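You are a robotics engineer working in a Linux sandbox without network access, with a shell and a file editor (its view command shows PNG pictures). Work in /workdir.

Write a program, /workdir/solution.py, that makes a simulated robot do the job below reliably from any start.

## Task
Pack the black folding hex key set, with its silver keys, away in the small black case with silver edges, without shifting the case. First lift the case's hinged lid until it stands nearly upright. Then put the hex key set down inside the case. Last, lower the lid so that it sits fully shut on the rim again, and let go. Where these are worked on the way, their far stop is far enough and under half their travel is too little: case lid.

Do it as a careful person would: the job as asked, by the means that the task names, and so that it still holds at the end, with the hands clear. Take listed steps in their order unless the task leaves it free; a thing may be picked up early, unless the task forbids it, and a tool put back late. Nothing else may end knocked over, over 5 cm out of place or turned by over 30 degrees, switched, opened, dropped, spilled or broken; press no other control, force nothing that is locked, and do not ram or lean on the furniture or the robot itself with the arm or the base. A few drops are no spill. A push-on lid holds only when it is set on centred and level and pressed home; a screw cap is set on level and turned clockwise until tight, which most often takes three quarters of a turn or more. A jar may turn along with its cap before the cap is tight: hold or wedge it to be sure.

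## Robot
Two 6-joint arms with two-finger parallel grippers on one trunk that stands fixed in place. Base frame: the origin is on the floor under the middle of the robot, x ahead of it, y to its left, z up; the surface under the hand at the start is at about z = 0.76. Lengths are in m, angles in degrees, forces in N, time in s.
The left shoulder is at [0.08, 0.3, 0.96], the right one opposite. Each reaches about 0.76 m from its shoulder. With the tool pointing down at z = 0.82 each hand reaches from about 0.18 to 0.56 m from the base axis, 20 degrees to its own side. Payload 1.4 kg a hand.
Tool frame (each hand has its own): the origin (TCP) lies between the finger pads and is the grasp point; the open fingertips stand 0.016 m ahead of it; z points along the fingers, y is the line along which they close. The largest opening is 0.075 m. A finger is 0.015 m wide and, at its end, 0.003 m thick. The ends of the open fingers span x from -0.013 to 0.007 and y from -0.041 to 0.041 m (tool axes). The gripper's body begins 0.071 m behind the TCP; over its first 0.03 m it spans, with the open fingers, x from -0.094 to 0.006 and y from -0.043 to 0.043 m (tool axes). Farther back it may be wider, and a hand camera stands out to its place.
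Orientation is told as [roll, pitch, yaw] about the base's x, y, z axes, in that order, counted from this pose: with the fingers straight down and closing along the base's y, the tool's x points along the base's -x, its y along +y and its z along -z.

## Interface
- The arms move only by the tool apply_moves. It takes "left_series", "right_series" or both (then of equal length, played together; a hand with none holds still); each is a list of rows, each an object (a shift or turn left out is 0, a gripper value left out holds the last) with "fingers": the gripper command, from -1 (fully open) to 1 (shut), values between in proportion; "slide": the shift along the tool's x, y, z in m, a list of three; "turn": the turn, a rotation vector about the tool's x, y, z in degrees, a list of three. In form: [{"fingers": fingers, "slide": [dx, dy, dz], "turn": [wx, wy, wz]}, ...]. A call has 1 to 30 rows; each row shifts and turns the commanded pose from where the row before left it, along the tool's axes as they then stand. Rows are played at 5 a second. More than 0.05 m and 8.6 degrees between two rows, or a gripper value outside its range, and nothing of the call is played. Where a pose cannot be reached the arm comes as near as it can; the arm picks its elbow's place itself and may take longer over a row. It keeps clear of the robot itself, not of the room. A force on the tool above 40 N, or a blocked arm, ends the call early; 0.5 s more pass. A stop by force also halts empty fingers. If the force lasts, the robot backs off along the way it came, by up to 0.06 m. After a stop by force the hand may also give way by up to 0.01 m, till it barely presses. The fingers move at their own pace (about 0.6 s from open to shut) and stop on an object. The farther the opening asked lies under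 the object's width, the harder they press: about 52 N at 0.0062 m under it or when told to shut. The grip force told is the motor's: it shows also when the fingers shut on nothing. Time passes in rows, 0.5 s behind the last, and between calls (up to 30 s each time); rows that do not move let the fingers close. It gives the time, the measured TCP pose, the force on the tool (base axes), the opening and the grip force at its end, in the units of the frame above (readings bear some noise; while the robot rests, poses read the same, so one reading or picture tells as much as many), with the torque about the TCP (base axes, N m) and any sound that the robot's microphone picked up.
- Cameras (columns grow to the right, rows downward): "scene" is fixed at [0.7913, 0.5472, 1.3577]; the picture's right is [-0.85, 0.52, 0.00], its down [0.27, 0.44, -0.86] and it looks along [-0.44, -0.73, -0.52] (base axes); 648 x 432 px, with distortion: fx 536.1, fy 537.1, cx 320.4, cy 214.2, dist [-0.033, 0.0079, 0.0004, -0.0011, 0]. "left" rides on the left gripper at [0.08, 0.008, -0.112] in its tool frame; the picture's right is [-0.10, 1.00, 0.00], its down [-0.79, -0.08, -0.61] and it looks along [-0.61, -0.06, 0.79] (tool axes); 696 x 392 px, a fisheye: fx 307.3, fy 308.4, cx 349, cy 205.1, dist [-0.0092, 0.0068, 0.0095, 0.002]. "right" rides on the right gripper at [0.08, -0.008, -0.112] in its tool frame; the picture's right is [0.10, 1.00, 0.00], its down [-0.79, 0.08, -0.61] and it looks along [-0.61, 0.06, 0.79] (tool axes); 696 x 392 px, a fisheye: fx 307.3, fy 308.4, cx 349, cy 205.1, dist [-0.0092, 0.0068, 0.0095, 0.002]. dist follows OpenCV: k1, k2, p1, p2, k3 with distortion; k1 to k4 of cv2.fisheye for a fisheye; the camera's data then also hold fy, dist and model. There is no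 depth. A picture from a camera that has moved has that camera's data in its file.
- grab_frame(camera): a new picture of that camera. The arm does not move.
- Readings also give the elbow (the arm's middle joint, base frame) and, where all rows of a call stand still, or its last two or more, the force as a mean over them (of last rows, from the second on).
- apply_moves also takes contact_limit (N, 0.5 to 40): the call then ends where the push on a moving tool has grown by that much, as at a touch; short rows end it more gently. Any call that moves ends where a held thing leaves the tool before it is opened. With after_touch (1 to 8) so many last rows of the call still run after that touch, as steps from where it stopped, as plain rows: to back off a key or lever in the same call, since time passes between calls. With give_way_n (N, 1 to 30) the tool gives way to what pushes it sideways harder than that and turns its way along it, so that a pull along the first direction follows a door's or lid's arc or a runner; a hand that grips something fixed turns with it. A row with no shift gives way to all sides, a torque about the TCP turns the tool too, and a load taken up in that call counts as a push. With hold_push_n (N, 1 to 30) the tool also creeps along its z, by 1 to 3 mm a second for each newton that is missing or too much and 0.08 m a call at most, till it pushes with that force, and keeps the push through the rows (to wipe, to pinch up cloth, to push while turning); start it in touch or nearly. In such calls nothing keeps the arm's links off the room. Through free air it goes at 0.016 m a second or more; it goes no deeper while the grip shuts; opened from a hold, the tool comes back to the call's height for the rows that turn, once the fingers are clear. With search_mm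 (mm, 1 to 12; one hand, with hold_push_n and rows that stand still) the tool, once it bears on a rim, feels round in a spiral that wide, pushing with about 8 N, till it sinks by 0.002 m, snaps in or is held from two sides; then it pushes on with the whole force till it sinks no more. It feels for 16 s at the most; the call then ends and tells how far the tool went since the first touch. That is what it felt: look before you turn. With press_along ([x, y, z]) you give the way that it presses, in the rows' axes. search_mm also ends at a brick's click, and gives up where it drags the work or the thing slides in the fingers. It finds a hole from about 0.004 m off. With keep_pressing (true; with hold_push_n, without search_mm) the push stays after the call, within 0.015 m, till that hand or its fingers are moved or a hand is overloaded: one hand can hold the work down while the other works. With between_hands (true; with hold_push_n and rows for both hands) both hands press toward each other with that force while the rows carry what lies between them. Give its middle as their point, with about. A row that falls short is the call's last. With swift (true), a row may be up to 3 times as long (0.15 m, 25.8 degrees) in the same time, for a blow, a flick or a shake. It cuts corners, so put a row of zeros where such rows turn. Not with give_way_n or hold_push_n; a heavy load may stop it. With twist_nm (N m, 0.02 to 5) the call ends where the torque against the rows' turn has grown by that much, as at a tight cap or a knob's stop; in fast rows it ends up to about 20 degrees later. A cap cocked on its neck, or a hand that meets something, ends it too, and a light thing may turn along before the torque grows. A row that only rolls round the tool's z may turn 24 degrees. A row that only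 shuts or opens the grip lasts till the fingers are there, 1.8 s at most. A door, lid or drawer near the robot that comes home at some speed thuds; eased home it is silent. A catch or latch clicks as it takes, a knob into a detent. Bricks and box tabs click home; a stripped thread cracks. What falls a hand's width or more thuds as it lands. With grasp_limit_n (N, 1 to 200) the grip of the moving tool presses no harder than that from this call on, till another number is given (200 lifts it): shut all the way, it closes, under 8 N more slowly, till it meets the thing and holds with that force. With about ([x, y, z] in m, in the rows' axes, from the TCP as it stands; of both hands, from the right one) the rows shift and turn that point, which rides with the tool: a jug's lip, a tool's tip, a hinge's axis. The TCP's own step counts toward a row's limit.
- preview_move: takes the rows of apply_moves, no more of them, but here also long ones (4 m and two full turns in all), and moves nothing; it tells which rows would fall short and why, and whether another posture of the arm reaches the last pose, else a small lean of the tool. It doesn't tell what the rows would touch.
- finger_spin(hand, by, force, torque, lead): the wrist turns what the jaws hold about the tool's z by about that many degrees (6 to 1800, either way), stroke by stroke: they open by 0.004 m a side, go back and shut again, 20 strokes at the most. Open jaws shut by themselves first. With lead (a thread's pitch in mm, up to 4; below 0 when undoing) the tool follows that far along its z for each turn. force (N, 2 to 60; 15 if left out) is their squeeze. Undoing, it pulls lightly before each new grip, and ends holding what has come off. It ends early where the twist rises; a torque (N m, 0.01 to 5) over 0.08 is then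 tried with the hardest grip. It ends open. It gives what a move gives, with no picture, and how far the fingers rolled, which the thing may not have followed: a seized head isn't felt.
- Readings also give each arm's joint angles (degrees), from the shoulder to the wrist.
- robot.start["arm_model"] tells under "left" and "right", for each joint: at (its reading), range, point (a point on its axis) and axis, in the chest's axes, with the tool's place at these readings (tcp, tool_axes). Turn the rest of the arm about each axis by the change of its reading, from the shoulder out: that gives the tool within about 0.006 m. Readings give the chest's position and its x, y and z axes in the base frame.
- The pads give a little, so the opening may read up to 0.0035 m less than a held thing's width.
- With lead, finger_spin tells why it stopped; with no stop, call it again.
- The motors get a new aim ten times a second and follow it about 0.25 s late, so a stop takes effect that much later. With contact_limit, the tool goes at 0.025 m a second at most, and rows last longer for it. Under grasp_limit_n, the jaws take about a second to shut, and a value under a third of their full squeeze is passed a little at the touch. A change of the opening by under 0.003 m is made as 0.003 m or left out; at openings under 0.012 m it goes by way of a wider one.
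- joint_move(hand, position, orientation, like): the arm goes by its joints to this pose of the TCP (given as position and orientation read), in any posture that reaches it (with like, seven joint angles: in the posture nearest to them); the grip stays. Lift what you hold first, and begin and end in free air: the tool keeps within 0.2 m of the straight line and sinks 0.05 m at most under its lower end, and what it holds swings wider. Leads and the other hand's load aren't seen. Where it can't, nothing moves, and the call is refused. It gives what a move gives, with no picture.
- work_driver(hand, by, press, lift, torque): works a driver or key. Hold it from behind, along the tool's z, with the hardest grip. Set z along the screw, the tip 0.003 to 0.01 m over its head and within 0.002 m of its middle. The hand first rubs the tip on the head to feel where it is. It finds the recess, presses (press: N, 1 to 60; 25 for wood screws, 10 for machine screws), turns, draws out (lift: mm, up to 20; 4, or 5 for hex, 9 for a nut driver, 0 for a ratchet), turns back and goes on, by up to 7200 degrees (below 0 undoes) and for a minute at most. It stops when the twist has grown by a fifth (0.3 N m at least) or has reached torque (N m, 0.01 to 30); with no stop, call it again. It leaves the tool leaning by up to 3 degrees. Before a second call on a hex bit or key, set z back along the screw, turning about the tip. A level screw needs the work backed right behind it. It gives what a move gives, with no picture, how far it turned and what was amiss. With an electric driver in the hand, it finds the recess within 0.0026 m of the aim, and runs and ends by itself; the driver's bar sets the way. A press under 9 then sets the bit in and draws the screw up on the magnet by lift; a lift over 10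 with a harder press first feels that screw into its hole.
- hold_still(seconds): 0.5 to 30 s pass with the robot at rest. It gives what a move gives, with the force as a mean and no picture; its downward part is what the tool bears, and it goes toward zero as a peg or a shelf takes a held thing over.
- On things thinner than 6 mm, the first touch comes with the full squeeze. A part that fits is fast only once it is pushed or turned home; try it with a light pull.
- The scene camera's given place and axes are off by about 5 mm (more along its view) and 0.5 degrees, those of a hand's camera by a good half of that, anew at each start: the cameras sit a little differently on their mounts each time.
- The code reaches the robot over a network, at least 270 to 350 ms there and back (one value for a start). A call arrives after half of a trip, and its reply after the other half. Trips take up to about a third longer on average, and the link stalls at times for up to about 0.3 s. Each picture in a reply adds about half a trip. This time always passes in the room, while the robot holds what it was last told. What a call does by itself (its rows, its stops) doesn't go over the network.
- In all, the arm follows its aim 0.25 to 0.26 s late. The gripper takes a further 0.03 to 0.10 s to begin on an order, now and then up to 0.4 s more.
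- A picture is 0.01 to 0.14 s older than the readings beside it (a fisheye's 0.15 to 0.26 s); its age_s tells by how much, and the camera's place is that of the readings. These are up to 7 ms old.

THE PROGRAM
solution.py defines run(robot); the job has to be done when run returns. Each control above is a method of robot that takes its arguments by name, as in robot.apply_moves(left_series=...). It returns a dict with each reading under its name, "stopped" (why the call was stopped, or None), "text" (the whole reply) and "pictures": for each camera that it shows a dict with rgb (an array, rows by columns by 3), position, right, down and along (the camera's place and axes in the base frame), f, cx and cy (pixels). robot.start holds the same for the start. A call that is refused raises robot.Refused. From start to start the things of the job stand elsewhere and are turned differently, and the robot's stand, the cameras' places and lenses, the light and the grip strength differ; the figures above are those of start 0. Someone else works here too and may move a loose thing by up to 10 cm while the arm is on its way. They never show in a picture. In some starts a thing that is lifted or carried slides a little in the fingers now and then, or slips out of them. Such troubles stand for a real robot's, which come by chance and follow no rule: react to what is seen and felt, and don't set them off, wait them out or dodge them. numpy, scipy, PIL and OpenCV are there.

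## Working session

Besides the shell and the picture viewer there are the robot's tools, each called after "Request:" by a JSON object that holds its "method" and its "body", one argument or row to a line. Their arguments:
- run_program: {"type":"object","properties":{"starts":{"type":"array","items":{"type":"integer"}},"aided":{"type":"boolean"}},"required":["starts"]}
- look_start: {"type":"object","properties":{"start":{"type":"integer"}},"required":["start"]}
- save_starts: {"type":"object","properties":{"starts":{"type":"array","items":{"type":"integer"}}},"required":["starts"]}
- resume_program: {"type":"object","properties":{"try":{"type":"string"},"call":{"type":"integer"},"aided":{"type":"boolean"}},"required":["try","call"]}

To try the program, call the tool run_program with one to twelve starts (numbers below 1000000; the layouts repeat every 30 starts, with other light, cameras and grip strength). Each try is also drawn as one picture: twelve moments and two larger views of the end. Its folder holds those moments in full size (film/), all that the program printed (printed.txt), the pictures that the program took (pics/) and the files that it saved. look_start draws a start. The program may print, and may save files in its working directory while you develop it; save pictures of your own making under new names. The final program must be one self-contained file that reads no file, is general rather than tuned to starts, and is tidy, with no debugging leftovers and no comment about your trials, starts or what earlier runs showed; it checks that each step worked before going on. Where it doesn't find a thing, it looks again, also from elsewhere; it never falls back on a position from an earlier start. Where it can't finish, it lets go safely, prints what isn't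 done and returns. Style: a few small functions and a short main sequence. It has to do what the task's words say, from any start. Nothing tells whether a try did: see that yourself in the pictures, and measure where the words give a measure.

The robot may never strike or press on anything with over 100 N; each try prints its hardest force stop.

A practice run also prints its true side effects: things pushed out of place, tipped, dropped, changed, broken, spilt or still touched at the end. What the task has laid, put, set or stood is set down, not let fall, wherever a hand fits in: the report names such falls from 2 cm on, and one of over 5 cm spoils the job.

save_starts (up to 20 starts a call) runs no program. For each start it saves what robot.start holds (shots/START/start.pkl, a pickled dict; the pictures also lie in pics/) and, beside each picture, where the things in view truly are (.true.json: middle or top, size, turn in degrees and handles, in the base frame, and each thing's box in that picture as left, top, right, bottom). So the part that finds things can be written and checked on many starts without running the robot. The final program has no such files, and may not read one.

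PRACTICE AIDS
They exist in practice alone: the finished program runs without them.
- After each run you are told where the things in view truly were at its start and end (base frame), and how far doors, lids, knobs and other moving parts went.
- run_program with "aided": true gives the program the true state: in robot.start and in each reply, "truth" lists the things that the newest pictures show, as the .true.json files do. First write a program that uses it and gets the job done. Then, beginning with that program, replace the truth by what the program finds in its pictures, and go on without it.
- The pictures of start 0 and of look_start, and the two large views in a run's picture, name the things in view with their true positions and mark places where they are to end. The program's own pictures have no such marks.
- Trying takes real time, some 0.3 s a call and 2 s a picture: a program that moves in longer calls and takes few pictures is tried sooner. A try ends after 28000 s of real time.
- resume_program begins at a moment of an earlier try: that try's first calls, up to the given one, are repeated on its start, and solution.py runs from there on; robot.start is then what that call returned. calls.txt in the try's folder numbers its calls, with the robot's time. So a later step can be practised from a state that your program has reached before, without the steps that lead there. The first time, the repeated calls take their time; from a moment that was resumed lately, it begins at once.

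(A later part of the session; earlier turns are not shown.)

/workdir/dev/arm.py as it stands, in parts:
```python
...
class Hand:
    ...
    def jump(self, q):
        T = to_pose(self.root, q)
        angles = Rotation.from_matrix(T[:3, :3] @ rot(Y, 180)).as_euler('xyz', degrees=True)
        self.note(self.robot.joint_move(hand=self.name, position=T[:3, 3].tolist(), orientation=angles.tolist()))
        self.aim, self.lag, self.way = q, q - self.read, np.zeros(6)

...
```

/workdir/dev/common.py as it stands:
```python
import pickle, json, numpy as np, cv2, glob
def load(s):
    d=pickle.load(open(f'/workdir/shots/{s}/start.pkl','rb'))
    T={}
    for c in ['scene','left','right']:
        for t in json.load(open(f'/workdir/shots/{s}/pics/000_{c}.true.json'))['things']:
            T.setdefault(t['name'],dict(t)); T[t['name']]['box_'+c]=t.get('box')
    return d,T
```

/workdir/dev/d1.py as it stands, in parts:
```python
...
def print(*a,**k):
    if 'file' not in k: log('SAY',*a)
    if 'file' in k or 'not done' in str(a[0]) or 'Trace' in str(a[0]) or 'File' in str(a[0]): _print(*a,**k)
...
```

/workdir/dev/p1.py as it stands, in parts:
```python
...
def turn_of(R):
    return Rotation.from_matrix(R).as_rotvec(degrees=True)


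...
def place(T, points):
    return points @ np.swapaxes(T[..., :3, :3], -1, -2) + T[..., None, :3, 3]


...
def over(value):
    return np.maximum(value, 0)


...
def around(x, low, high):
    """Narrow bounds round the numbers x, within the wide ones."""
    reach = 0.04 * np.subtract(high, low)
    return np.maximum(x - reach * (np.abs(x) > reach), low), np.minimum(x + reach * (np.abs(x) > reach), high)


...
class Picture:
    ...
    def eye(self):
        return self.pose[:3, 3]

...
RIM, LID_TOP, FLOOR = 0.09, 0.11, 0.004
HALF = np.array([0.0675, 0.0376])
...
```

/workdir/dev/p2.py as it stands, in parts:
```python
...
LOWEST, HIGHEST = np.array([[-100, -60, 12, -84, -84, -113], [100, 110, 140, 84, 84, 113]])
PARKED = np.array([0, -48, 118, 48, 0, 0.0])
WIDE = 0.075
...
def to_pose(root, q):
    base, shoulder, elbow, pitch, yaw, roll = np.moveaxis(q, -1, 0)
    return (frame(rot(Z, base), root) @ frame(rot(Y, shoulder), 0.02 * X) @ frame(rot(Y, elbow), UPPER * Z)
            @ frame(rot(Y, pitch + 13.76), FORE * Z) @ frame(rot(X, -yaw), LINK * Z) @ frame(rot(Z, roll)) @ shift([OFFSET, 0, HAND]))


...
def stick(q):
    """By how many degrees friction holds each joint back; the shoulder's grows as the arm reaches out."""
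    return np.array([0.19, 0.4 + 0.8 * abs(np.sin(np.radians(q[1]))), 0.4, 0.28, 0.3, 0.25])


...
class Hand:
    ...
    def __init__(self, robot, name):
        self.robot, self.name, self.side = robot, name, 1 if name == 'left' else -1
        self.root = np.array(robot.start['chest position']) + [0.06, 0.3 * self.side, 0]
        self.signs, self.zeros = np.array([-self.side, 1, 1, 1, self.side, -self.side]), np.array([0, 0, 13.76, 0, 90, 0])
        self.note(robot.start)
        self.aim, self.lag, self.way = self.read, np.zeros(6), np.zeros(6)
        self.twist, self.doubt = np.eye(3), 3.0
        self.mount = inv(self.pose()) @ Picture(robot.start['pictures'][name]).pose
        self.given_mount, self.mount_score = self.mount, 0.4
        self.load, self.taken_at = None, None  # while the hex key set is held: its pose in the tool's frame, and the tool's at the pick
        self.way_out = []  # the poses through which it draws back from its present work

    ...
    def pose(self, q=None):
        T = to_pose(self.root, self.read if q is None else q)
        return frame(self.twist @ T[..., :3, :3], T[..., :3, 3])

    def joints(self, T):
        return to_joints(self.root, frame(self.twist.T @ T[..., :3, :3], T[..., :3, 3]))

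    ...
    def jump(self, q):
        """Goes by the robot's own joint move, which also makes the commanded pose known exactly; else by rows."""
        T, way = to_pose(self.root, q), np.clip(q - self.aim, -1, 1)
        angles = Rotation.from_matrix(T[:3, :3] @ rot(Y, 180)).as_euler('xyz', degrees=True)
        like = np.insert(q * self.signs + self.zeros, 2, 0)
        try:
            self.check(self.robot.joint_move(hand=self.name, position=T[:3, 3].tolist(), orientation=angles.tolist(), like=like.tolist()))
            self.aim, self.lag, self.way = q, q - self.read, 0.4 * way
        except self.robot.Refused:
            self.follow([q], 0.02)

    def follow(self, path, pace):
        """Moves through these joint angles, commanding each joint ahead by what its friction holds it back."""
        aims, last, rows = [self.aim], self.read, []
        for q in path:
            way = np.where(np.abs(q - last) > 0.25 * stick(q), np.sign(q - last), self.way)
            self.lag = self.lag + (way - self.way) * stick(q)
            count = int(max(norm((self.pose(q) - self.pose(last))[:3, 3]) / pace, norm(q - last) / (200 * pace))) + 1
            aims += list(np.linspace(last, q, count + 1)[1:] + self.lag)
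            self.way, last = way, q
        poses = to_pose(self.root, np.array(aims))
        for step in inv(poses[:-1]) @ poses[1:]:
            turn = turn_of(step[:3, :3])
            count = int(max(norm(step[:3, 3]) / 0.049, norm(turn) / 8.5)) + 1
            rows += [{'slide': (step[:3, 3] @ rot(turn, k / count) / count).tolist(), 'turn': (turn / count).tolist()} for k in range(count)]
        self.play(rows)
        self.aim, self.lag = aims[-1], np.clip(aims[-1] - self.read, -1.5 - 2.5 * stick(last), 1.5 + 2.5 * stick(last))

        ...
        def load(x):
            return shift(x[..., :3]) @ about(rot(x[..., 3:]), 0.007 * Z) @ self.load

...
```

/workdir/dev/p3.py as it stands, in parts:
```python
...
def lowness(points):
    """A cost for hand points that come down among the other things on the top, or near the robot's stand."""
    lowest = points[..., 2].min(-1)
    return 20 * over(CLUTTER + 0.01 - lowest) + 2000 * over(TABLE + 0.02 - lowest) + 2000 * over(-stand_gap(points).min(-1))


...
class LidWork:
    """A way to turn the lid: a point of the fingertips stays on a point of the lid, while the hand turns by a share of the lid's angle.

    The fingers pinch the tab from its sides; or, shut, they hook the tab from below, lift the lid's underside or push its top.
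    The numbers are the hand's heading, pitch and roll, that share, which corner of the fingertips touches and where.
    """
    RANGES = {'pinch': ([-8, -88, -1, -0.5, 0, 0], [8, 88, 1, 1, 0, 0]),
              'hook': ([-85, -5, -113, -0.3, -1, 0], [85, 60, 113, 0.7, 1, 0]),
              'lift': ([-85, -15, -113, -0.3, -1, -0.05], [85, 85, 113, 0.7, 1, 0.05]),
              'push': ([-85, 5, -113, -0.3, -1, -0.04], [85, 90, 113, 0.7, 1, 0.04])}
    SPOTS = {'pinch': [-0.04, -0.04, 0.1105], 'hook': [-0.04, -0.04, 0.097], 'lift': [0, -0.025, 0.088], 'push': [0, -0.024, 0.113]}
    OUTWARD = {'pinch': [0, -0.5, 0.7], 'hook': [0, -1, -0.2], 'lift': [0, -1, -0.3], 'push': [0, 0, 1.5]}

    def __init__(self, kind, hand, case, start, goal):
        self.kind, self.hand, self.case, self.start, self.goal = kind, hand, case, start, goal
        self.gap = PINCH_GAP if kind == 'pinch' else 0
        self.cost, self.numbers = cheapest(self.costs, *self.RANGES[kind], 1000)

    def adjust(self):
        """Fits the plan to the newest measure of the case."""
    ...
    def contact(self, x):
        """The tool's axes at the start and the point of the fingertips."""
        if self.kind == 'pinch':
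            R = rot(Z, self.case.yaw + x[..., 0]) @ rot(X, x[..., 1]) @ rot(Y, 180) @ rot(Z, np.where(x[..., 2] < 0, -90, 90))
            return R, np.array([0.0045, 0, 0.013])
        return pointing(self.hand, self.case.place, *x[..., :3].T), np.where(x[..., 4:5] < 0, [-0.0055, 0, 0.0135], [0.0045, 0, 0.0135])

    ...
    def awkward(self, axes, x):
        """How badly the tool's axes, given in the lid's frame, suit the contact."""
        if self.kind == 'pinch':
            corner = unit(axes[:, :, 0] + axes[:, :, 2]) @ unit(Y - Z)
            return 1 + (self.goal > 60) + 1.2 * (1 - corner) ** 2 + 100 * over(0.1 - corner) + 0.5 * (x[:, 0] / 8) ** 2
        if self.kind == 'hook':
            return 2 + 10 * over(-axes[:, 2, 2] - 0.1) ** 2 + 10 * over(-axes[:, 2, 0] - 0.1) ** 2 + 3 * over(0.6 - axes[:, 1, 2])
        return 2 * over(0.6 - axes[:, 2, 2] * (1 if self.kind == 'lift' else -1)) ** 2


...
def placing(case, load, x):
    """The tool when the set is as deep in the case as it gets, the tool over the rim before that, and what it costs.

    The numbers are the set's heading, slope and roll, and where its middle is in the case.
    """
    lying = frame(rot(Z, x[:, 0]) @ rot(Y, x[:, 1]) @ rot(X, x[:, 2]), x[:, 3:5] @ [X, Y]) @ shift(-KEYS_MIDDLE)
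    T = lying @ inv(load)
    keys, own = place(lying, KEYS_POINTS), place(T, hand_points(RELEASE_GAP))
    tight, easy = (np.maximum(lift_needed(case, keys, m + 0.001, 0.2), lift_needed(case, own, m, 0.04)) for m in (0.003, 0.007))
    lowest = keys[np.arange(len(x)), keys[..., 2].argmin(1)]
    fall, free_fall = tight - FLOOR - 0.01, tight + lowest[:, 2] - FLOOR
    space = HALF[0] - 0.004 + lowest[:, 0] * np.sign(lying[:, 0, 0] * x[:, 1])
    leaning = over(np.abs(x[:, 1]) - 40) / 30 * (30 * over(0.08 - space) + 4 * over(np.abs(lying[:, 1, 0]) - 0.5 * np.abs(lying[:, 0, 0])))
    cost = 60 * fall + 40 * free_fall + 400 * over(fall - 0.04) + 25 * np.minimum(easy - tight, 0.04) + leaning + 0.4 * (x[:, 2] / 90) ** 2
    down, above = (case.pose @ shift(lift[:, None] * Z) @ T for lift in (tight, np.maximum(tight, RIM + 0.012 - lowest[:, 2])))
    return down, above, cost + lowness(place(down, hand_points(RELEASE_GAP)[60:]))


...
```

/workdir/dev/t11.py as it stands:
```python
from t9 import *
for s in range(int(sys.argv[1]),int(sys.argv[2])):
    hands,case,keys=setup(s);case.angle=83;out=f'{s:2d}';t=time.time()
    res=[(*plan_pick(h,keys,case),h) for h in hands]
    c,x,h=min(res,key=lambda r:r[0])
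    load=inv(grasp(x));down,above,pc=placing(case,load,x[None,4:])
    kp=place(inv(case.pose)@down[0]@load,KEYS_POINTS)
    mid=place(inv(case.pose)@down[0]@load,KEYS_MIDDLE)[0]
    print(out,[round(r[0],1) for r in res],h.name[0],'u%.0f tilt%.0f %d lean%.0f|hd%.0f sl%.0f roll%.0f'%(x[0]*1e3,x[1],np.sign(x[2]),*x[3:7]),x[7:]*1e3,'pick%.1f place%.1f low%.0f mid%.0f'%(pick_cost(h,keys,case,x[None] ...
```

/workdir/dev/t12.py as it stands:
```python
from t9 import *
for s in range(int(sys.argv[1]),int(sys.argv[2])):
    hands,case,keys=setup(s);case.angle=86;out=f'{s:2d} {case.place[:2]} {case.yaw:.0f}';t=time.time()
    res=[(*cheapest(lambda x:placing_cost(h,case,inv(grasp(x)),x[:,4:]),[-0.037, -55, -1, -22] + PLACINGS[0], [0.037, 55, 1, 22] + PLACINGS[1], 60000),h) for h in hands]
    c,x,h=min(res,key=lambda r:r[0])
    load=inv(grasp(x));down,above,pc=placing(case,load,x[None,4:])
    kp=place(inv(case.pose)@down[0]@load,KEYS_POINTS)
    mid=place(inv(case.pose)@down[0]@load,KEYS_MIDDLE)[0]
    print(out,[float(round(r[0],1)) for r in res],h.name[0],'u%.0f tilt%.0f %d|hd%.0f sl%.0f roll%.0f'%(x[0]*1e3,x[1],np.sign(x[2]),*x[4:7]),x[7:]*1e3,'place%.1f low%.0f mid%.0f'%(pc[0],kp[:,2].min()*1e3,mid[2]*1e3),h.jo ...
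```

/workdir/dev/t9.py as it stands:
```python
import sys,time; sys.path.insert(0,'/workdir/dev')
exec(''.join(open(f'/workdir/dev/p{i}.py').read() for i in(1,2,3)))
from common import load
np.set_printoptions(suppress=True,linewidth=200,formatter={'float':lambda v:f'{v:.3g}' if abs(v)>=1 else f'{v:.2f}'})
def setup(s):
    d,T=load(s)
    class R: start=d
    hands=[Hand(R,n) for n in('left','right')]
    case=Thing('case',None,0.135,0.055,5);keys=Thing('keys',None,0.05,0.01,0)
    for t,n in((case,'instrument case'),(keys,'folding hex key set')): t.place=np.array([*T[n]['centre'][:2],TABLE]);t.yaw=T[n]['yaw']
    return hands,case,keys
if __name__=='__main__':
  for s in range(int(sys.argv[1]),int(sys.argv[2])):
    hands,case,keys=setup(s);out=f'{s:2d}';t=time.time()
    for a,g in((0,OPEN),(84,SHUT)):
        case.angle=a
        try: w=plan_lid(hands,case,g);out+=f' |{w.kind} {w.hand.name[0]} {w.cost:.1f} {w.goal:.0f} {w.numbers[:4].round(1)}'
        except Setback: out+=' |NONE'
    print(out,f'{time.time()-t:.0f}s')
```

```bash
cd /workdir/dev; cat > t16.py <<'E'
from t9 import *
import pickle,glob
root=lambda n:np.array([0.06,0.3 if n=='left' else -0.3,0.96])
runs=[pickle.load(open(f,'rb')) for f in sorted(glob.glob('../runs/01[6-9]*/joints.pkl'))]
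def ev(gain,S,bias0=0,sg=0,jg=0):
    E=[]
    for J in runs:
        prev={};bias={};scale={}
        for n,k,aim,read,tgt,force,gap,ld in J:
            lag=aim-read;st=S(read)*scale.setdefault(n,np.ones(6));b0=np.array([0,-bias0*abs(np.sin(np.radians(read[1]))),0,0,0,0])
            if n in prev:
                dq=read-prev[n];mv=np.abs(dq)>0.15;w=np.sign(dq)
                if k=='j':
                    bias[n]=b0+jg*(lag-b0-w*st*0.8)*mv
                else:
                    res=(lag-bias[n]-w*st)*mv
                    if np.abs(res).max()<3: E.append((to_pose(root(n),read+res)-to_pose(root(n),read))[:3,3]*1000)
                    bias[n]=bias[n]+gain*res;scale[n]=np.clip(scale[n]+sg*res*w/S(read),0.6,1.6)
            else: bias[n]=b0
            prev[n]=read
    E=np.array(E);return np.r_[np.sqrt((E**2).mean(0)),np.percentile(np.abs(E[:,2]),[50,90,99])]
for g in(0,0.2,0.35,0.5,0.7,1): print(g,ev(g,stick))
for b in(0.2,0.4): print('b',b,ev(0.5,stick,b))
for sg in(0.05,0.1,0.2): print('sg',sg,ev(0.4,stick,0.2,sg))
for jg in(0.3,0.6): print('jg',jg,ev(0.5,stick,0.2,0,jg))
for a,b in((0.3,0.8),(0.4,0.6),(0.3,1),(0.4,1),(0.5,0.5)):
  for e in(0.3,0.45,0.6):
    print(a,b,e,ev(0.5,lambda q:np.array([0.19,a+b*abs(np.sin(np.radians(q[1]))),e,0.28,0.3,0.25]),0.2))
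E
python3 t16.py
```

```text
0 [2.81 1.97 6.95 3.01 12.8 20.4]
0.2 [2.24 1.6 5.19 2.4 8.3 17]
0.35 [2.14 1.52 4.98 2.07 7.89 18.6]
0.5 [2.1 1.5 4.94 1.88 7.59 18.1]
0.7 [2.05 1.49 4.91 1.76 7.39 18.5]
1 [2.06 1.52 5.03 1.68 7.25 21.5]
b 0.2 [2.1 1.5 4.88 1.79 7.56 18.1]
b 0.4 [2.1 1.5 4.84 1.72 7.6 18.1]
sg 0.05 [2.14 1.52 4.88 1.8 7.64 18.4]
sg 0.1 [2.12 1.51 4.84 1.76 7.56 17.8]
sg 0.2 [2.12 1.51 4.79 1.73 7.67 17.4]
jg 0.3 [2.09 1.5 4.85 1.78 7.55 17.9]
jg 0.6 [2.1 1.51 4.85 1.81 7.63 17.9]
0.3 0.8 0.3 [2.15 1.53 4.88 1.65 7.44 18.4]
0.3 0.8 0.45 [2.09 1.5 4.81 1.65 7.52 18.1]
0.3 0.8 0.6 [2.11 1.5 4.85 1.63 7.87 18.3]
0.4 0.6 0.3 [2.15 1.53 4.87 1.66 7.42 18.4]
0.4 0.6 0.45 [2.09 1.5 4.81 1.59 7.61 18.1]
0.4 0.6 0.6 [2.11 1.5 4.87 1.6 7.82 18.4]
0.3 1 0.3 [2.15 1.53 5.04 1.95 7.8 18.1]
0.3 1 0.45 [2.09 1.5 4.93 1.83 7.65 18.1]
0.3 1 0.6 [2.11 1.5 4.92 1.75 7.88 18.3]
0.4 1 0.3 [2.15 1.53 5.27 2.09 8.18 18.1]
0.4 1 0.45 [2.09 1.5 5.12 1.98 7.86 18.1]
0.4 1 0.6 [2.1 1.5 5.08 1.91 8.09 18.3]
0.5 0.5 0.3 [2.14 1.53 4.87 1.71 7.21 18.4]
0.5 0.5 0.45 [2.09 1.49 4.8 1.62 7.58 18.2]
0.5 0.5 0.6 [2.11 1.5 4.84 1.62 7.88 18.4]
```

```bash
cd /workdir/dev; cat > jl2.py <<'E'
from t9 import *
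import pickle
J=pickle.load(open(f'../runs/{sys.argv[1]}/joints.pkl','rb'));a,b=(int(v) for v in sys.argv[2:4])
for i in range(a,b):
    n,k,aim,read,tgt,force,gap,ld=J[i];p=J[i-1]
    print(i,n[0],k,' | '.join(f'{read[j]:5.1f} want{tgt[j]-p[3][j]:5.1f} da{aim[j]-p[2][j]:5.1f} dq{read[j]-p[3][j]:5.1f} lag{aim[j]-read[j]:5.1f}' for j in(1,2,3)))
E
python3 jl2.py 017_start25 11 34
```

```text
11 r f  59.6 want  0.9 da  0.9 dq  1.1 lag  0.7 |  34.9 want -0.2 da -1.0 dq -1.0 lag -0.1 |  10.9 want -1.8 da -1.8 dq -2.1 lag -0.2
12 r f  60.4 want  0.4 da  0.4 dq  0.8 lag  0.3 |  36.2 want  0.9 da  1.7 dq  1.3 lag  0.2 |   9.9 want -0.3 da -0.3 dq -1.0 lag  0.5
13 r f  59.4 want -0.4 da -2.6 dq -1.0 lag -1.3 |  35.6 want -0.4 da -1.2 dq -0.6 lag -0.4 |  11.7 want  0.7 da  1.2 dq  1.8 lag -0.0
14 r f  60.6 want  1.6 da  3.8 dq  1.2 lag  1.3 |  36.2 want  0.1 da  0.9 dq  0.6 lag -0.1 |   9.5 want -2.0 da -2.6 dq -2.2 lag -0.4
15 r f  60.3 want -0.8 da -3.0 dq -0.3 lag -1.4 |  36.0 want -0.2 da -1.0 dq -0.2 lag -0.8 |  10.0 want  1.0 da  1.5 dq  0.5 lag  0.6
16 r f  59.7 want -1.2 da -1.2 dq -0.6 lag -2.0 |  36.0 want  0.3 da  1.1 dq  0.0 lag  0.3 |  11.3 want  0.8 da  0.8 dq  1.3 lag  0.1
17 r f  58.6 want -1.0 da -1.0 dq -1.1 lag -1.9 |  36.7 want  0.6 da  0.6 dq  0.7 lag  0.2 |  11.4 want -0.4 da -1.0 dq  0.1 lag -1.0
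18 r f  56.9 want -1.4 da -1.4 dq -1.7 lag -1.6 |  38.6 want  1.0 da  1.0 dq  1.9 lag -0.6 |  11.0 want -0.2 da -0.2 dq -0.4 lag -0.8
19 r f  56.1 want -1.0 da -1.0 dq -0.8 lag -1.8 |  39.1 want  0.3 da  0.3 dq  0.5 lag -0.8 |  11.6 want  0.3 da  0.9 dq  0.6 lag -0.5
20 r f  54.8 want -1.4 da -1.4 dq -1.3 lag -1.8 |  39.4 want  1.0 da  1.0 dq  0.3 lag -0.2 |  12.4 want -0.3 da -0.9 dq  0.8 lag -2.2
21 r f  52.9 want -2.2 da -2.2 dq -1.9 lag -2.2 |  41.7 want  3.0 da  3.0 dq  2.3 lag  0.5 |  11.9 want -1.3 da -1.3 dq -0.5 lag -3.0
22 r f  50.7 want -2.3 da -2.3 dq -2.2 lag -2.2 |  44.8 want  3.0 da  3.0 dq  3.1 lag  0.4 |  10.4 want -1.2 da -0.4 dq -1.5 lag -1.9
23 r f  48.4 want -2.1 da -2.1 dq -2.3 lag -2.0 |  47.6 want  2.4 da  2.4 dq  2.8 lag  0.0 |  10.1 want -0.2 da -0.2 dq -0.3 lag -1.8
24 r f  46.6 want -1.8 da -1.8 dq -1.8 lag -2.0 |  49.9 want  2.3 da  2.3 dq  2.3 lag  0.0 |   9.7 want -0.6 da -0.6 dq -0.4 lag -2.0
25 r f  44.7 want -2.0 da -2.0 dq -1.9 lag -2.1 |  52.8 want  2.8 da  2.8 dq  2.9 lag -0.1 |   8.5 want -1.0 da -1.0 dq -1.2 lag -1.8
26 r f  37.3 want -7.7 da -6.5 dq -7.4 lag -1.2 |  58.9 want  6.2 da  6.7 dq  6.1 lag  0.5 |  10.4 want  1.9 da  3.9 dq  1.9 lag  0.2
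27 r j -47.7 want-85.3 da-84.1 dq-85.0 lag -0.3 | 117.1 want 59.1 da 58.6 dq 58.2 lag  0.9 |  49.2 want 37.6 da 37.4 dq 38.8 lag -1.2
28 l j  35.4 want 84.0 da 84.3 dq 83.1 lag  0.9 |  50.2 want-68.0 da-68.8 dq-66.9 lag -1.1 |  41.5 want -6.2 da -5.0 dq -7.7 lag  1.5
29 l j  42.3 want  7.7 da  6.8 dq  6.9 lag  0.8 |  54.7 want  4.6 da  5.6 dq  4.5 lag  0.1 |   6.7 want-34.9 da-36.3 dq-34.8 lag -0.1
30 l f  46.1 want  3.3 da  3.9 dq  3.8 lag  0.8 |  52.7 want -1.9 da -2.4 dq -2.0 lag -0.4 |   5.8 want -0.9 da -1.1 dq -0.9 lag -0.3
31 l f  47.9 want  1.6 da  1.6 dq  1.8 lag  0.7 |  51.1 want -1.6 da -1.6 dq -1.6 lag -0.4 |   5.3 want -0.7 da -0.7 dq -0.5 lag -0.5
32 l f  42.1 want -5.6 da -7.5 dq -5.8 lag -1.1 |  54.7 want  3.6 da  4.4 dq  3.6 lag  0.4 |   6.4 want  1.4 da  2.0 dq  1.1 lag  0.4
33 l j  38.0 want -5.1 da -4.1 dq -4.1 lag -1.0 |  52.8 want -2.6 da -3.0 dq -1.9 lag -0.7 |  34.6 want 28.9 da 28.5 dq 28.2 lag  0.7
```

```bash
cd /workdir/dev; cat > t17.py <<'E'
from t9 import *
import pickle,glob
root=lambda n:np.array([0.06,0.3 if n=='left' else -0.3,0.96])
def jac(n,q):
    T=to_pose(root(n),q);D=to_pose(root(n),q+0.01*np.eye(6))
    return np.c_[(D[:,:3,3]-T[:3,3])/np.radians(0.01),turn_of(D[:,:3,:3]@T[:3,:3].T)/0.01]
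if __name__=='__main__':
  for f in sorted(glob.glob('../runs/01[6-9]*/joints.pkl')):
    J=pickle.load(open(f,'rb'))
    for kind in 'jf':
        R=[(aim-read,jac(n,read)@force) for n,k,aim,read,tgt,force,gap,ld in J if k==kind and not ld]
        lag,tau=np.array(R).transpose(1,0,2);out=''
        for j in range(6):
            m=np.abs(lag[:,j])<2.5;A=np.c_[tau[m,j],np.ones(m.sum())];c=np.linalg.lstsq(A,lag[m,j],rcond=None)[0]
            out+=f' |{c[0]:6.2f} {c[1]:5.2f} r{np.std(lag[m,j]-A@c):.2f}/{np.std(lag[m,j]):.2f}'
        print(f[8:19],kind,out)
  J=pickle.load(open('../runs/017_start25/joints.pkl','rb'))
  for i in range(13,27):
    n,k,aim,read,tgt,force,gap,ld=J[i];print(i,(aim-read).round(1),(jac(n,read)@force).round(2))
E
python3 t17.py
```

```text
016_start21 j  | -0.08  0.06 r0.16/0.16 | -0.15  0.02 r0.55/0.57 | -0.29  0.00 r0.32/0.52 |  0.15  0.04 r0.42/0.44 | -0.26 -0.03 r0.29/0.30 | -0.69 -0.04 r0.25/0.26
016_start21 f  | -0.48 -0.06 r0.25/0.41 | -0.47 -0.17 r0.64/0.87 | -0.40 -0.17 r0.46/0.80 | -0.23 -0.38 r0.70/0.74 | -0.71 -0.25 r0.40/0.44 | -1.54 -0.10 r0.32/0.40
016_start24 j  | -0.05 -0.03 r0.09/0.10 | -0.44 -0.05 r0.56/0.71 | -0.18 -0.07 r0.30/0.37 | -0.04 -0.01 r0.45/0.45 |  0.26  0.01 r0.29/0.32 | -0.51 -0.06 r0.21/0.22
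016_start24 f  | -0.13 -0.10 r0.26/0.28 | -0.72  0.32 r0.61/1.16 | -0.30 -0.02 r0.39/0.48 | -0.25  0.18 r0.59/0.61 | -0.08  0.04 r0.27/0.27 | -0.85  0.03 r0.29/0.30
016_start25 j  | -0.03  0.00 r0.15/0.15 |  0.06 -0.01 r0.66/0.66 | -0.25 -0.03 r0.52/0.71 |  0.10  0.03 r0.59/0.61 |  0.55 -0.03 r0.26/0.28 | -0.41  0.01 r0.20/0.22
016_start25 f  | -0.03 -0.05 r0.25/0.25 | -0.64  0.07 r1.04/1.24 | -0.25  0.01 r0.48/0.63 |  0.13 -0.04 r0.84/0.85 | -0.63  0.01 r0.37/0.43 | -0.37  0.03 r0.30/0.31
016_start3/ j  | -0.11 -0.02 r0.18/0.18 |  0.05  0.11 r0.62/0.62 | -0.17 -0.05 r0.36/0.48 | -0.08  0.06 r0.41/0.42 |  0.49 -0.01 r0.32/0.33 | -0.40 -0.01 r0.23/0.25
016_start3/ f  | -0.16  0.08 r0.22/0.23 | -0.39 -0.14 r0.72/0.87 | -0.34 -0.15 r0.46/0.72 | -0.29  0.07 r0.81/0.87 | -0.65 -0.02 r0.34/0.36 | -0.07  0.07 r0.33/0.33
017_start0/ j  | -0.22  0.03 r0.22/0.24 |  0.22  0.05 r0.51/0.54 | -0.31 -0.11 r0.38/0.65 | -0.18  0.11 r0.77/0.80 |  0.48 -0.03 r0.31/0.33 | -0.80  0.07 r0.27/0.30
017_start0/ f  | -0.20 -0.02 r0.15/0.17 | -0.46  0.12 r0.71/0.91 | -0.38 -0.40 r0.53/0.69 | -0.15 -0.25 r0.70/0.72 |  0.16  0.06 r0.30/0.30 | -0.40 -0.08 r0.31/0.31
017_start25 j  |  0.01 -0.04 r0.14/0.14 |  0.10 -0.02 r0.66/0.66 | -0.31  0.03 r0.49/0.77 |  0.31 -0.10 r0.74/0.86 |  0.07  0.07 r0.31/0.31 | -0.62  0.05 r0.21/0.26
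017_start25 f  | -0.02  0.09 r0.20/0.20 | -0.87 -0.20 r0.90/1.18 | -0.20 -0.10 r0.44/0.50 |  0.26 -0.19 r0.74/0.79 | -0.24 -0.01 r0.34/0.37 |  0.59  0.06 r0.43/0.45
017_start29 j  | -0.04 -0.04 r0.20/0.20 |  0.13  0.07 r0.50/0.51 | -0.22 -0.05 r0.29/0.46 | -0.01  0.01 r0.43/0.43 | -0.53  0.02 r0.27/0.29 | -0.59  0.04 r0.26/0.28
017_start29 f  | -0.14  0.10 r0.17/0.19 | -0.72  0.28 r0.61/0.83 | -0.32  0.00 r0.42/0.56 | -0.02  0.14 r0.69/0.69 | -0.93 -0.02 r0.34/0.39 | -0.46 -0.02 r0.32/0.32
017_start9/ j  | -0.04 -0.00 r0.16/0.16 |  0.17  0.27 r0.47/0.50 | -0.16  0.06 r0.35/0.47 | -0.14  0.06 r0.38/0.44 |  0.58 -0.06 r0.28/0.32 | -0.65 -0.04 r0.16/0.21
017_start9/ f  | -0.11 -0.01 r0.16/0.18 | -0.60 -0.13 r1.09/1.31 | -0.27 -0.09 r0.59/0.73 |  0.39 -0.29 r0.93/1.04 | -0.18 -0.31 r0.47/0.47 |  0.47 -0.05 r0.38/0.39
13 [-0.10 -1.3 -0.40 -0.00 0.10 -0.30] [0.48 0.52 -1.3 -1.4 0.54 0.21]
14 [-0.20 1.3 -0.10 -0.40 0.20 -0.20] [-0.74 -0.54 0.85 0.98 -0.47 -0.15]
15 [0.20 -1.4 -0.80 0.60 0.10 0.30] [-0.22 2.32 1.25 0.34 0.03 -0.02]
16 [0.20 -2 0.30 0.10 -0.40 0.20] [-0.33 2.27 1.02 0.14 0.04 -0.05]
17 [0.20 -1.9 0.20 -1 -0.50 0.00] [0.90 0.30 -1.55 -1.55 0.55 0.26]
18 [0.20 -1.6 -0.60 -0.80 -0.60 0.70] [0.69 0.52 -1.12 -1.18 0.48 0.11]
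19 [0.20 -1.8 -0.80 -0.50 -0.60 0.80] [-0.29 2.31 1.58 0.64 0.03 -0.08]
20 [0.20 -1.8 -0.20 -2.2 -0.60 0.70] [0.39 0.24 -1.91 -1.78 0.54 0.11]
21 [0.20 -2.2 0.50 -3 -0.20 0.50] [-0.35 0.91 -0.83 -1.02 0.29 0.03]
22 [0.20 -2.2 0.40 -1.9 0.10 0.60] [-0.15 0.77 -1.15 -1.23 0.38 0.08]
23 [0.30 -2 0.00 -1.8 -0.00 0.60] [0.62 0.74 -1.9 -1.78 0.54 0.18]
24 [0.30 -2 0.00 -2 -0.20 0.70] [0.50 0.42 -1.3 -1.16 0.41 0.06]
25 [0.50 -2.1 -0.10 -1.8 -0.40 0.80] [0.63 1.05 -0.81 -0.91 0.48 0.11]
26 [0.00 -1.2 0.50 0.20 -0.00 0.20] [0.30 0.09 -2.09 -1.72 0.44 0.29]
```

```bash
cd /workdir; f(){ sed -n "/^\[$2\] plan/,/^\[$3\]/p" runs/$1/log.txt | sed -n '/grip 0 {.force/,/grip 0.034/p' | sed 's/hex \[.*//; s/ \[[^]]*\] lid/ lid/; s/ move//' ; echo; }; f 016_start25 163 193; f 016_start25 193 211; f 016_start25 273 298; f 016_start25 357 383; f 016_start25 63 83; grep -E "plan " runs/015_start8/log.txt | head -8
```

```text
[173] r grip 0 {'force': 12} -> 0.0196 lid 44 case [-5.4 24.9 0.0] y0 
[174]   [3.7 1.5 -2.0] 19.6 lid 44 case [-5.5 25.9 0.0] y0 
[175]   [0.4 1.3 -1.2] 19.6 lid 46 case [-6.5 27.9 1.0] y0 
[176]   [-2.9 0.3 -3.2] 19.6 lid 48 case [-7.5 29.9 2.0] y0 
[177]   [0.5 -1.6 -1.7] 19.6 lid 60 case [-9.5 29.8 0.0] y0 
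[178]   [-1.2 -1.7 -2.5] 19.2 lid 65 case [-9.5 30.8 0.0] y0 
[179]   [-0.5 -1.2 -2.1] 19.6 lid 71 case [-9.6 31.8 0.0] y0 
[180]   [-1.0 -1.4 -0.2] 19.6 lid 78 case [-9.6 31.8 0.0] y0 
[181]   [1.9 -0.5 -0.7] 19.6 lid 78 case [-9.6 31.8 0.0] y0 
[182] r grip 0.034 {} -> 0.0336 lid 78 case [-9.6 31.8 0.0] y0 

[202] r grip 0 {'force': 12} -> 0.0196 lid 77 case [-9.6 31.8 0.0] y0 
[203]   [1.8 3.1 2.8] 19.6 lid 83 case [-9.6 31.8 0.0] y0 
[204]   [-0.3 1.4 2.1] 19.6 lid 86 case [-9.6 32.8 0.0] y0 
[205] r grip 0.034 {} -> 0.0336 lid 86 case [-9.6 32.8 0.0] y0 

[282] l grip 0 {'force': 6} -> 0.0196 lid 45 case [-14.6 36.8 0.0] y0 
[283]   [3.8 -2.8 -1.7] 20.0 lid 44 case [-13.7 37.8 1.0] y-1 
[284]   [-0.2 -1.7 -1.2] 19.6 lid 45 case [-12.7 40.8 2.0] y0 
[285]   [-0.8 -0.3 -2.5] 20.0 lid 48 case [-11.7 42.8 3.0] y-1 
[286]   [-2.3 1.2 -2.3] 20.0 lid 50 case [-10.8 45.8 4.0] y-1 
[287]   [-1.2 0.6 -2.3] 20.0 lid 53 case [-10.8 46.8 4.0] y-1 
[288]   [-0.1 1.3 0.8] 20.0 lid 76 case [-10.7 41.8 0.0] y-1 
[289]   [0.7 1.4 1.1] 20.0 lid 81 case [-10.7 41.8 0.0] y-1 
[290]   [1.9 0.6 0.9] 20.0 lid 81 case [-10.7 42.8 0.0] y0 
[291] l grip 0.034 {} -> 0.034 lid 81 case [-10.7 42.8 0.0] y0 

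[366] r grip 0 {'force': 12} -> 0.0196 lid 44 case [-14.8 46.7 0.0] y0 
[367]   [1.2 2.6 -2.8] 19.6 lid 44 case [-14.9 48.7 1.0] y0 
[368]   [0.3 1.1 -1.5] 19.6 lid 52 case [-15.9 48.7 0.0] y0 
[369]   [-1.0 -1.4 -1.8] 19.6 lid 57 case [-18.9 50.7 0.0] y0 
[370]   [0.1 -1.5 -2.3] 19.6 lid 61 case [-18.9 51.7 0.0] y0 
[371]   [-0.9 -0.9 -1.4] 19.6 lid 68 case [-18.9 51.7 0.0] y0 
[372]   [-1.1 -1.3 -1.4] 19.6 lid 74 case [-19.9 53.7 0.0] y0 
[373]   [1.5 -1.1 0.0] 19.6 lid 78 case [-20.0 54.7 0.0] y0 
[374]   [-0.0 -1.2 0.4] 19.6 lid 80 case [-20.0 54.7 0.0] y0 
[375] r grip 0.034 {} -> 0.0336 lid 80 case [-20.0 54.7 0.0] y0 

[73] r grip 0 {'force': 6} -> 0.02 lid 71 case [1.6 23.0 0.0] y0 
[74]   [2.3 3.5 1.3] 20.0 lid 76 case [1.6 23.0 0.0] y0 
[75]   [-1.0 1.8 0.7] 20.0 lid 83 case [1.6 23.0 0.0] y0 
[75] l grip 0.034 {} -> 0.0336 lid 83 case [1.6 23.0 0.0] y0 

[3] plan pinch left 2.9 86.0 [-81.6 -4.2 0.6 -0.1]
[7] plan pinch left 3.1 86.0 [-83.0 -4.3 0.5 -0.1]
[31] plan pinch left 0.0 86.0 [-67.7 -0.1 0.4 0.0]
[35] plan pinch left 0.0 86.0 [-66.9 -0.1 0.3 0.0]
[56] pickplan left 39.3 [36.7 32.5 0.9 5.3 -14.2 -18.8 -70.8 6.6 -9.7]
[56] pickplan right 31.4 [-37.0 -15.9 -0.1 -14.4 21.2 33.6 -80.1 -25.3 -16.8]
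[61] pickplan right 31.5 [-37.0 -19.5 -0.6 -4.3 18.1 9.1 -73.5 -15.7 -10.4]
[115] plan push left 0.6 -3.0 [-2.7 37.9 98.5 -0.0 1.0]
```

```bash
cd /workdir/dev; cat > t18.py <<'E'
from t9 import *
for s in (8,9,10,20,23,25):
    hands,case,keys=setup(s);out=f'{s:2d}'
    for a in(47,55,62,70):
        case.angle=a
        w=min((LidWork('lift',h,case,a,86) for h in hands),key=lambda w:w.cost)
        out+=f' |{a} {w.hand.name[0]} {w.cost:.1f} {w.numbers[:4].round()} {w.numbers[5]*1e3:.0f}'
    print(out)
E
python3 t18.py; sed -e "s/\[-85, -15, -113, -0.3, -1, -0.05\], \[85, 85, 113, 0.7, 1, 0.05\]/[-100, -15, -113, -0.3, -1, -0.066], [100, 85, 113, 0.7, 1, 0.066]/" p3.py > /tmp/p3x.py; sed -e "s/^from t9 import \*/from t9 import *\nexec(open('\/tmp\/p3x.py').read())/" t18.py > t19.py; python3 t19.py
```

```text
 8 |47 l 13.6 [-29 26 61 -0.00] 50 |55 r 13.7 [23 16 -72 0.00] -50 |62 l 9.7 [-51 4 12 -0.00] 50 |70 l 6.7 [-44 16 5 0.00] 50
 9 |47 r 2.5 [60 17 28 1] -48 |55 r 1.9 [58 10 113 0.00] -48 |62 r 1.3 [60 10 106 0.00] -11 |70 r 1.1 [61 10 92 -0.00] 26
10 |47 r 2.3 [54 -3 84 0.00] -50 |55 r 2.1 [60 21 15 1] -48 |62 r 1.5 [60 9 106 -0.00] -18 |70 r 1.2 [60 12 106 0.00] -20
20 |47 r 2.0 [26 -8 86 -0.00] -50 |55 r 2.1 [37 5 15 -0.00] -49 |62 r 1.5 [29 -2 92 1] -50 |70 r 1.4 [40 9 2 -0.00] -40
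23 |47 r 4.1 [32 -1 27 -0.00] -50 |55 r 2.8 [34 -0.00 12 -0.00] -50 |62 r 2.3 [35 3 6 0.00] -49 |70 r 1.8 [36 8 0.00 0.00] -50
25 |47 r 6.5 [54 0.00 10 0.00] -50 |55 r 4.9 [57 0.00 6 1] -50 |62 r 3.7 [51 14 9 1] -50 |70 r 3.5 [61 4 -4 -0.00] -50
 8 |47 l 2.9 [-51 -2 94 -0.00] 63 |55 l 2.7 [-54 -1 76 -0.00] 62 |62 r 3.4 [43 -4 -91 0.00] -64 |70 l 2.5 [-56 -5 89 -0.00] 62
 9 |47 r 2.0 [57 11 57 -0.00] -56 |55 r 1.8 [58 12 46 -0.00] -52 |62 r 1.7 [58 13 60 -0.00] -52 |70 r 1.3 [64 20 -2 0.00] -39
10 |47 r 1.8 [50 -2 91 0.00] -52 |55 r 1.8 [58 12 46 -0.00] -52 |62 r 1.7 [64 20 -19 -0.00] -62 |70 r 1.3 [64 18 -1 0.00] -41
20 |47 r 0.8 [49 -5 -81 0.00] -56 |55 r 0.7 [49 -7 -86 0.00] -56 |62 r 0.7 [55 -1 -98 -0.00] -57 |70 r 1.2 [34 -2 66 -0.00] -53
23 |47 r 1.0 [42 -6 -85 0.00] -58 |55 r 0.9 [45 -5 -80 -0.00] -57 |62 r 0.8 [48 -2 -91 0.00] -56 |70 r 0.9 [49 -7 -82 0.00] -60
25 |47 l 2.6 [-54 -2 79 0.00] 62 |55 r 2.1 [55 -3 -76 0.00] -61 |62 r 2.0 [56 -4 -95 -0.00] -60 |70 r 2.1 [59 10 -57 0.00] -62
```

```bash
cd /workdir/dev; python3 - <<'E'
def sub(f,a,b):
    s=open(f).read(); assert s.count(a)==1,(f,a,s.count(a)); open(f,'w').write(s.replace(a,b))
sub('p1.py','''    reach = 0.04 * np.subtract(high, low)
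    return np.maximum(x - reach * (np.abs(x) > reach), low), np.minimum(x + reach * (np.abs(x) > reach), high)
''','''    reach = 0.04 * np.subtract(high, low)
    return np.maximum(x - reach, low), np.minimum(x + reach, high)
''')
sub('p2.py',"PARKED = np.array([0, -48, 118, 48, 0, 0.0])","PARKED = np.array([0, -50, 116, 40, 0, 0.0])")
sub('p2.py',"self.aim, self.lag, self.way = self.read, np.zeros(6), np.zeros(6)\n        self.twist","self.aim, self.bias = self.read, 0  # the commanded joint angles, and what they must lie off the wanted ones\n        self.twist")
sub('p2.py',"            self.aim, self.lag, self.way = self.read, np.zeros(6), np.zeros(6)\n","            self.aim, self.bias = self.read, 0\n")
sub('p2.py',"T, way = to_pose(self.root, q), np.clip(q - self.aim, -1, 1)","T = to_pose(self.root, q)")
sub('p2.py',"self.aim, self.lag, self.way = q, q - self.read, 0.4 * way","self.aim, self.bias = q, 0")
s=open('p2.py').read()
a=s.index('        aims, last, rows = [self.aim]');b=s.index('        poses = to_pose(self.root, np.array(aims))')
s=s[:a]+'''        aims, last, way, rows = [self.aim], self.read, 0, []
        for q in path:
            way = np.clip(way + (q - last) / 0.2, -1, 1)
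            count = int(max(norm((self.pose(q) - self.pose(last))[:3, 3]) / pace, norm(q - last) / (200 * pace))) + 1
            aims += list(np.linspace(last, q, count + 1)[1:] + way * stick(q) + self.bias)
            last = q
'''+s[b:]
s=s.replace("self.aim, self.lag = aims[-1], np.clip(aims[-1] - self.read, -1.5 - 2.5 * stick(last), 1.5 + 2.5 * stick(last))","self.aim, self.bias = aims[-1], np.clip(self.bias + 0.6 * (last - self.read), -2, 2)")
s=s.replace("np.array([0.19, 0.4 + 0.8 * abs(np.sin(np.radians(q[1]))), 0.4, 0.28, 0.3, 0.25])","np.array([0.19, 0.4 + 0.7 * abs(np.sin(np.radians(q[1]))), 0.42, 0.28, 0.3, 0.25])")
open('p2.py','w').write(s)
sub('p3.py',"""{'pinch': ([-8, -88, -1, -0.5, 0, 0], [8, 88, 1, 1, 0, 0]),""","""{'pinch': ([-8, -88, 0, -0.5, -1, 0], [8, 88, 0, 1, 1, 0]),""")
sub('p3.py',"""([-85, -15, -113, -0.3, -1, -0.05], [85, 85, 113, 0.7, 1, 0.05])""","""([-85, -15, -113, -0.3, -1, -0.062], [85, 85, 113, 0.7, 1, 0.062])""")
sub('p3.py',"""([-85, 5, -113, -0.3, -1, -0.04], [85, 90, 113, 0.7, 1, 0.04])""","""([-85, 0, -113, -0.3, -1, -0.058], [85, 90, 113, 0.7, 1, 0.058])""")
sub('p3.py',"np.where(x[..., 2] < 0, -90, 90)","np.where(x[..., 4] < 0, -90, 90)")
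sub('p3.py',"""*self.RANGES[kind], 1000)
""","""*self.RANGES[kind], 1000)
        self.numbers[4] = np.copysign(1, self.numbers[4])
""")
sub('p3.py',"return 1 + (self.goal > 60) + 1.2","return 1 + 3 * (self.goal > 60) + 1.2")
s=open('p3.py').read()
a=s.index('    lowest = keys[np.arange');b=s.index('    down, above = (case.pose')
s=s[:a]+'''    lowest, askew = keys[np.arange(len(x)), keys[..., 2].argmin(1)], np.abs(np.sin(np.radians(x[:, 0])))
    fall, free_fall = tight - FLOOR - 0.01, tight + lowest[:, 2] - FLOOR
    space = HALF[0] - 0.004 + lowest[:, 0] * np.sign(lying[:, 0, 0] * x[:, 1])
    leaning = over(np.abs(x[:, 1]) - 40) * over(0.08 - space) + 8 * over(askew - 0.15) + 60 * over(askew - 0.33)
    tipping = np.clip(tight + T[:, 2, 3] - 0.07, 0, 0.02) * over(np.abs(T[:, 2, 1]) - 0.3) * np.abs(inv(load)[..., 0, 3])
    cost = 60 * fall + 40 * free_fall + 400 * over(fall - 0.04) + 25 * np.minimum(easy - tight, 0.04) + leaning + 1e5 * tipping
'''+s[b:]
s=s.replace("""    The numbers are the set's heading, slope and roll, and where its middle is in the case.
""","""    The numbers are the set's heading, slope and roll, and where its middle is in the case. It must come to lie flat:
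    so it is neither askew, nor left leaning on a wall, nor tipped on end over a finger that lies under it.
""")
s=s.replace("cost + lowness(place(down","cost + 0.4 * (x[:, 2] / 90) ** 2 + lowness(place(down")
open('p3.py','w').write(s)
s=open('t11.py').read().replace("case.angle=83","case.angle=86").replace("[round(r[0],1) for r in res]","[float(round(r[0],1)) for r in res]")
open('t11.py','w').write(s)
E
export OMP_NUM_THREADS=1 OPENBLAS_NUM_THREADS=1; (python3 t11.py 0 30 > /tmp/a.txt &  python3 t12.py 0 30 > /tmp/b.txt; wait); paste <(cut -d']' -f1,2,3 /tmp/a.txt | sed 's/ \[[^]]*\] pick/ pick/; s/ [0-9]*s$//; s/lean/l/; s/tilt/t/; s/roll/r/; s/place[0-9.]* //') <(sed 's/^[^]]*\] -\?[0-9]* //; s/ \[[^]]*\] place[0-9.]*//; s/ \[[^]]*\] [0-9]*s$//; s/tilt/t/; s/roll/r/' /tmp/b.txt)
```

```text
 0 [25.5, 5.5] r u36 t43 -1 l6|hd-6 sl-32 r14 pick1.3 low19 mid54	[14.2, 3.0] r u-37 t-7 -1|hd-4 sl48 r15 low11 mid54
 1 [3.9, 8.6] l u-37 t-4 -1 l11|hd-9 sl51 r11 pick0.5 low10 mid54	[2.7, 3.2] l u37 t16 1|hd185 sl-52 r-17 low7 mid51
 2 [52.4, 11.1] r u29 t-13 1 l-9|hd11 sl-52 r3 pick0.3 low24 mid66	[50.0, 8.8] r u34 t-16 1|hd4 sl-45 r6 low22 mid62
 3 [5.6, 3.0] r u37 t12 1 l-1|hd177 sl-51 r-16 pick0.2 low8 mid53	[4.7, 2.7] r u-37 t-14 -1|hd1 sl51 r17 low8 mid52
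 4 [10.7, 36.2] l u-37 t-3 -1 l-22|hd-12 sl50 r30 pick1.4 low16 mid62	[10.2, 3.0] r u37 t7 1|hd178 sl-50 r-14 low10 mid54
 5 [34.0, 3.4] r u-34 t-18 -1 l-3|hd177 sl43 r-16 pick0.2 low12 mid53	[34.3, 2.5] r u37 t24 1|hd-7 sl-52 r20 low4 mid49
 6 [24.0, 4.4] r u-36 t-39 1 l-1|hd175 sl28 r-14 pick0.6 low18 mid51	[11.7, 2.7] r u34 t21 1|hd187 sl-51 r-19 low8 mid52
 7 [5.7, 26.8] l u-37 t12 -1 l-3|hd183 sl45 r-10 pick0.2 low15 mid56	[5.4, 17.7] l u37 t-6 1|hd8 sl-51 r9 low14 mid57
 8 [54.3, 54.2] r u-37 t-31 -1 l-10|hd-14 sl52 r-151 pick1.0 low103 mid149	[48.3, 52.5] l u-1 t46 1|hd-7 sl-27 r-90 low98 mid133
 9 [68.9, 70.3] l u11 t-42 1 l12|hd198 sl-42 r21 pick2.0 low137 mid179	[50.8, 10.9] r u-36 t17 -1|hd183 sl50 r-4 low25 mid66
10 [52.7, 12.0] r u-37 t11 -1 l15|hd179 sl50 r-6 pick0.8 low24 mid67	[46.5, 11.2] r u-33 t17 -1|hd188 sl47 r-1 low26 mid66
11 [11.4, 24.0] l u34 t-18 1 l5|hd171 sl-46 r-15 pick0.5 low25 mid67	[8.9, 18.1] l u37 t-9 1|hd173 sl-51 r-22 low19 mid64
12 [13.2, 4.5] r u32 t36 -1 l12|hd-7 sl-41 r12 pick0.8 low13 mid52	[7.2, 2.9] r u37 t20 1|hd183 sl-52 r-17 low6 mid50
13 [13.7, 41.8] l u37 t-33 1 l-1|hd1 sl-30 r15 pick0.4 low36 mid71	[3.9, 2.9] r u-37 t-10 -1|hd184 sl52 r-18 low9 mid54
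14 [15.0, 142.4] l u20 t-37 1 l-5|hd10 sl-16 r7 pick0.2 low50 mid73	[4.0, 12.2] l u-36 t-1 -1|hd189 sl52 r-10 low11 mid55
15 [13.1, 55.8] l u21 t-25 1 l-16|hd173 sl-22 r-10 pick0.7 low41 mid69	[4.1, 34.8] l u-37 t0 -1|hd-9 sl50 r12 low13 mid56
16 [3.1, 5.1] l u35 t26 1 l-8|hd-7 sl-52 r21 pick0.4 low6 mid51	[2.7, 2.5] r u37 t27 1|hd188 sl-50 r-18 low4 mid48
17 [16.9, 34.4] l u-35 t10 -1 l17|hd187 sl52 r-31 pick1.1 low26 mid72	[13.4, 13.3] r u35 t-11 1|hd175 sl-52 r-28 low26 mid72
18 [36.6, 7.3] r u-37 t8 -1 l21|hd184 sl52 r-11 pick1.3 low15 mid59	[22.0, 5.6] r u-35 t3 -1|hd185 sl49 r-7 low15 mid57
19 [41.0, 7.8] r u36 t-14 1 l8|hd5 sl-40 r6 pick0.4 low22 mid60	[22.8, 3.1] r u-37 t-6 -1|hd182 sl52 r-14 low10 mid54
20 [51.7, 34.6] r u-37 t-40 1 l-12|hd-3 sl-26 r0 pick1.2 low81 mid109	[41.7, 18.9] r u-37 t-55 -1|hd9 sl52 r-151 low33 mid79
21 [15.7, 3.4] r u37 t20 1 l-9|hd186 sl-52 r-19 pick0.9 low6 mid51	[6.1, 2.5] r u-37 t-25 -1|hd6 sl52 r22 low5 mid50
22 [8.6, 9.3] l u33 t11 1 l-21|hd13 sl-52 r25 pick1.4 low14 mid59	[4.4, 2.5] r u-37 t-20 -1|hd3 sl52 r20 low6 mid51
23 [55.9, 82.5] l u37 t-28 1 l-20|hd-17 sl-52 r-22 pick1.4 low109 mid154	[50.8, 21.3] r u37 t55 1|hd179 sl-52 r160 low39 mid84
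24 [11.7, 95.0] l u33 t45 -1 l9|hd-0 sl-14 r15 pick1.7 low40 mid64	[4.6, 14.3] l u-37 t8 -1|hd-4 sl43 r11 low15 mid55
25 [37.8, 39.0] l u37 t38 1 l6|hd-10 sl-52 r-149 pick1.7 low67 mid113	[29.9, 25.0] r u37 t52 1|hd175 sl-52 r165 low47 mid92
26 [11.5, 11.5] l u20 t-1 1 l17|hd173 sl-47 r-11 pick0.8 low27 mid69	[3.1, 3.0] r u-37 t-6 -1|hd-3 sl50 r13 low10 mid54
27 [7.6, 25.5] l u-37 t10 -1 l-19|hd-9 sl52 r5 pick1.1 low15 mid58	[8.1, 18.8] l u31 t-5 1|hd178 sl-52 r-8 low18 mid61
28 [52.7, 222.8] l u-24 t-41 1 l22|hd-14 sl-39 r5 pick3.4 low104 mid141	[22.0, 10.9] r u-32 t13 -1|hd188 sl51 r-2 low24 mid66
29 [28.3, 4.0] r u-36 t-39 1 l3|hd4 sl34 r14 pick0.5 low13 mid49	[18.4, 2.7] r u-37 t-22 -1|hd173 sl50 r-18 low6 mid50
```

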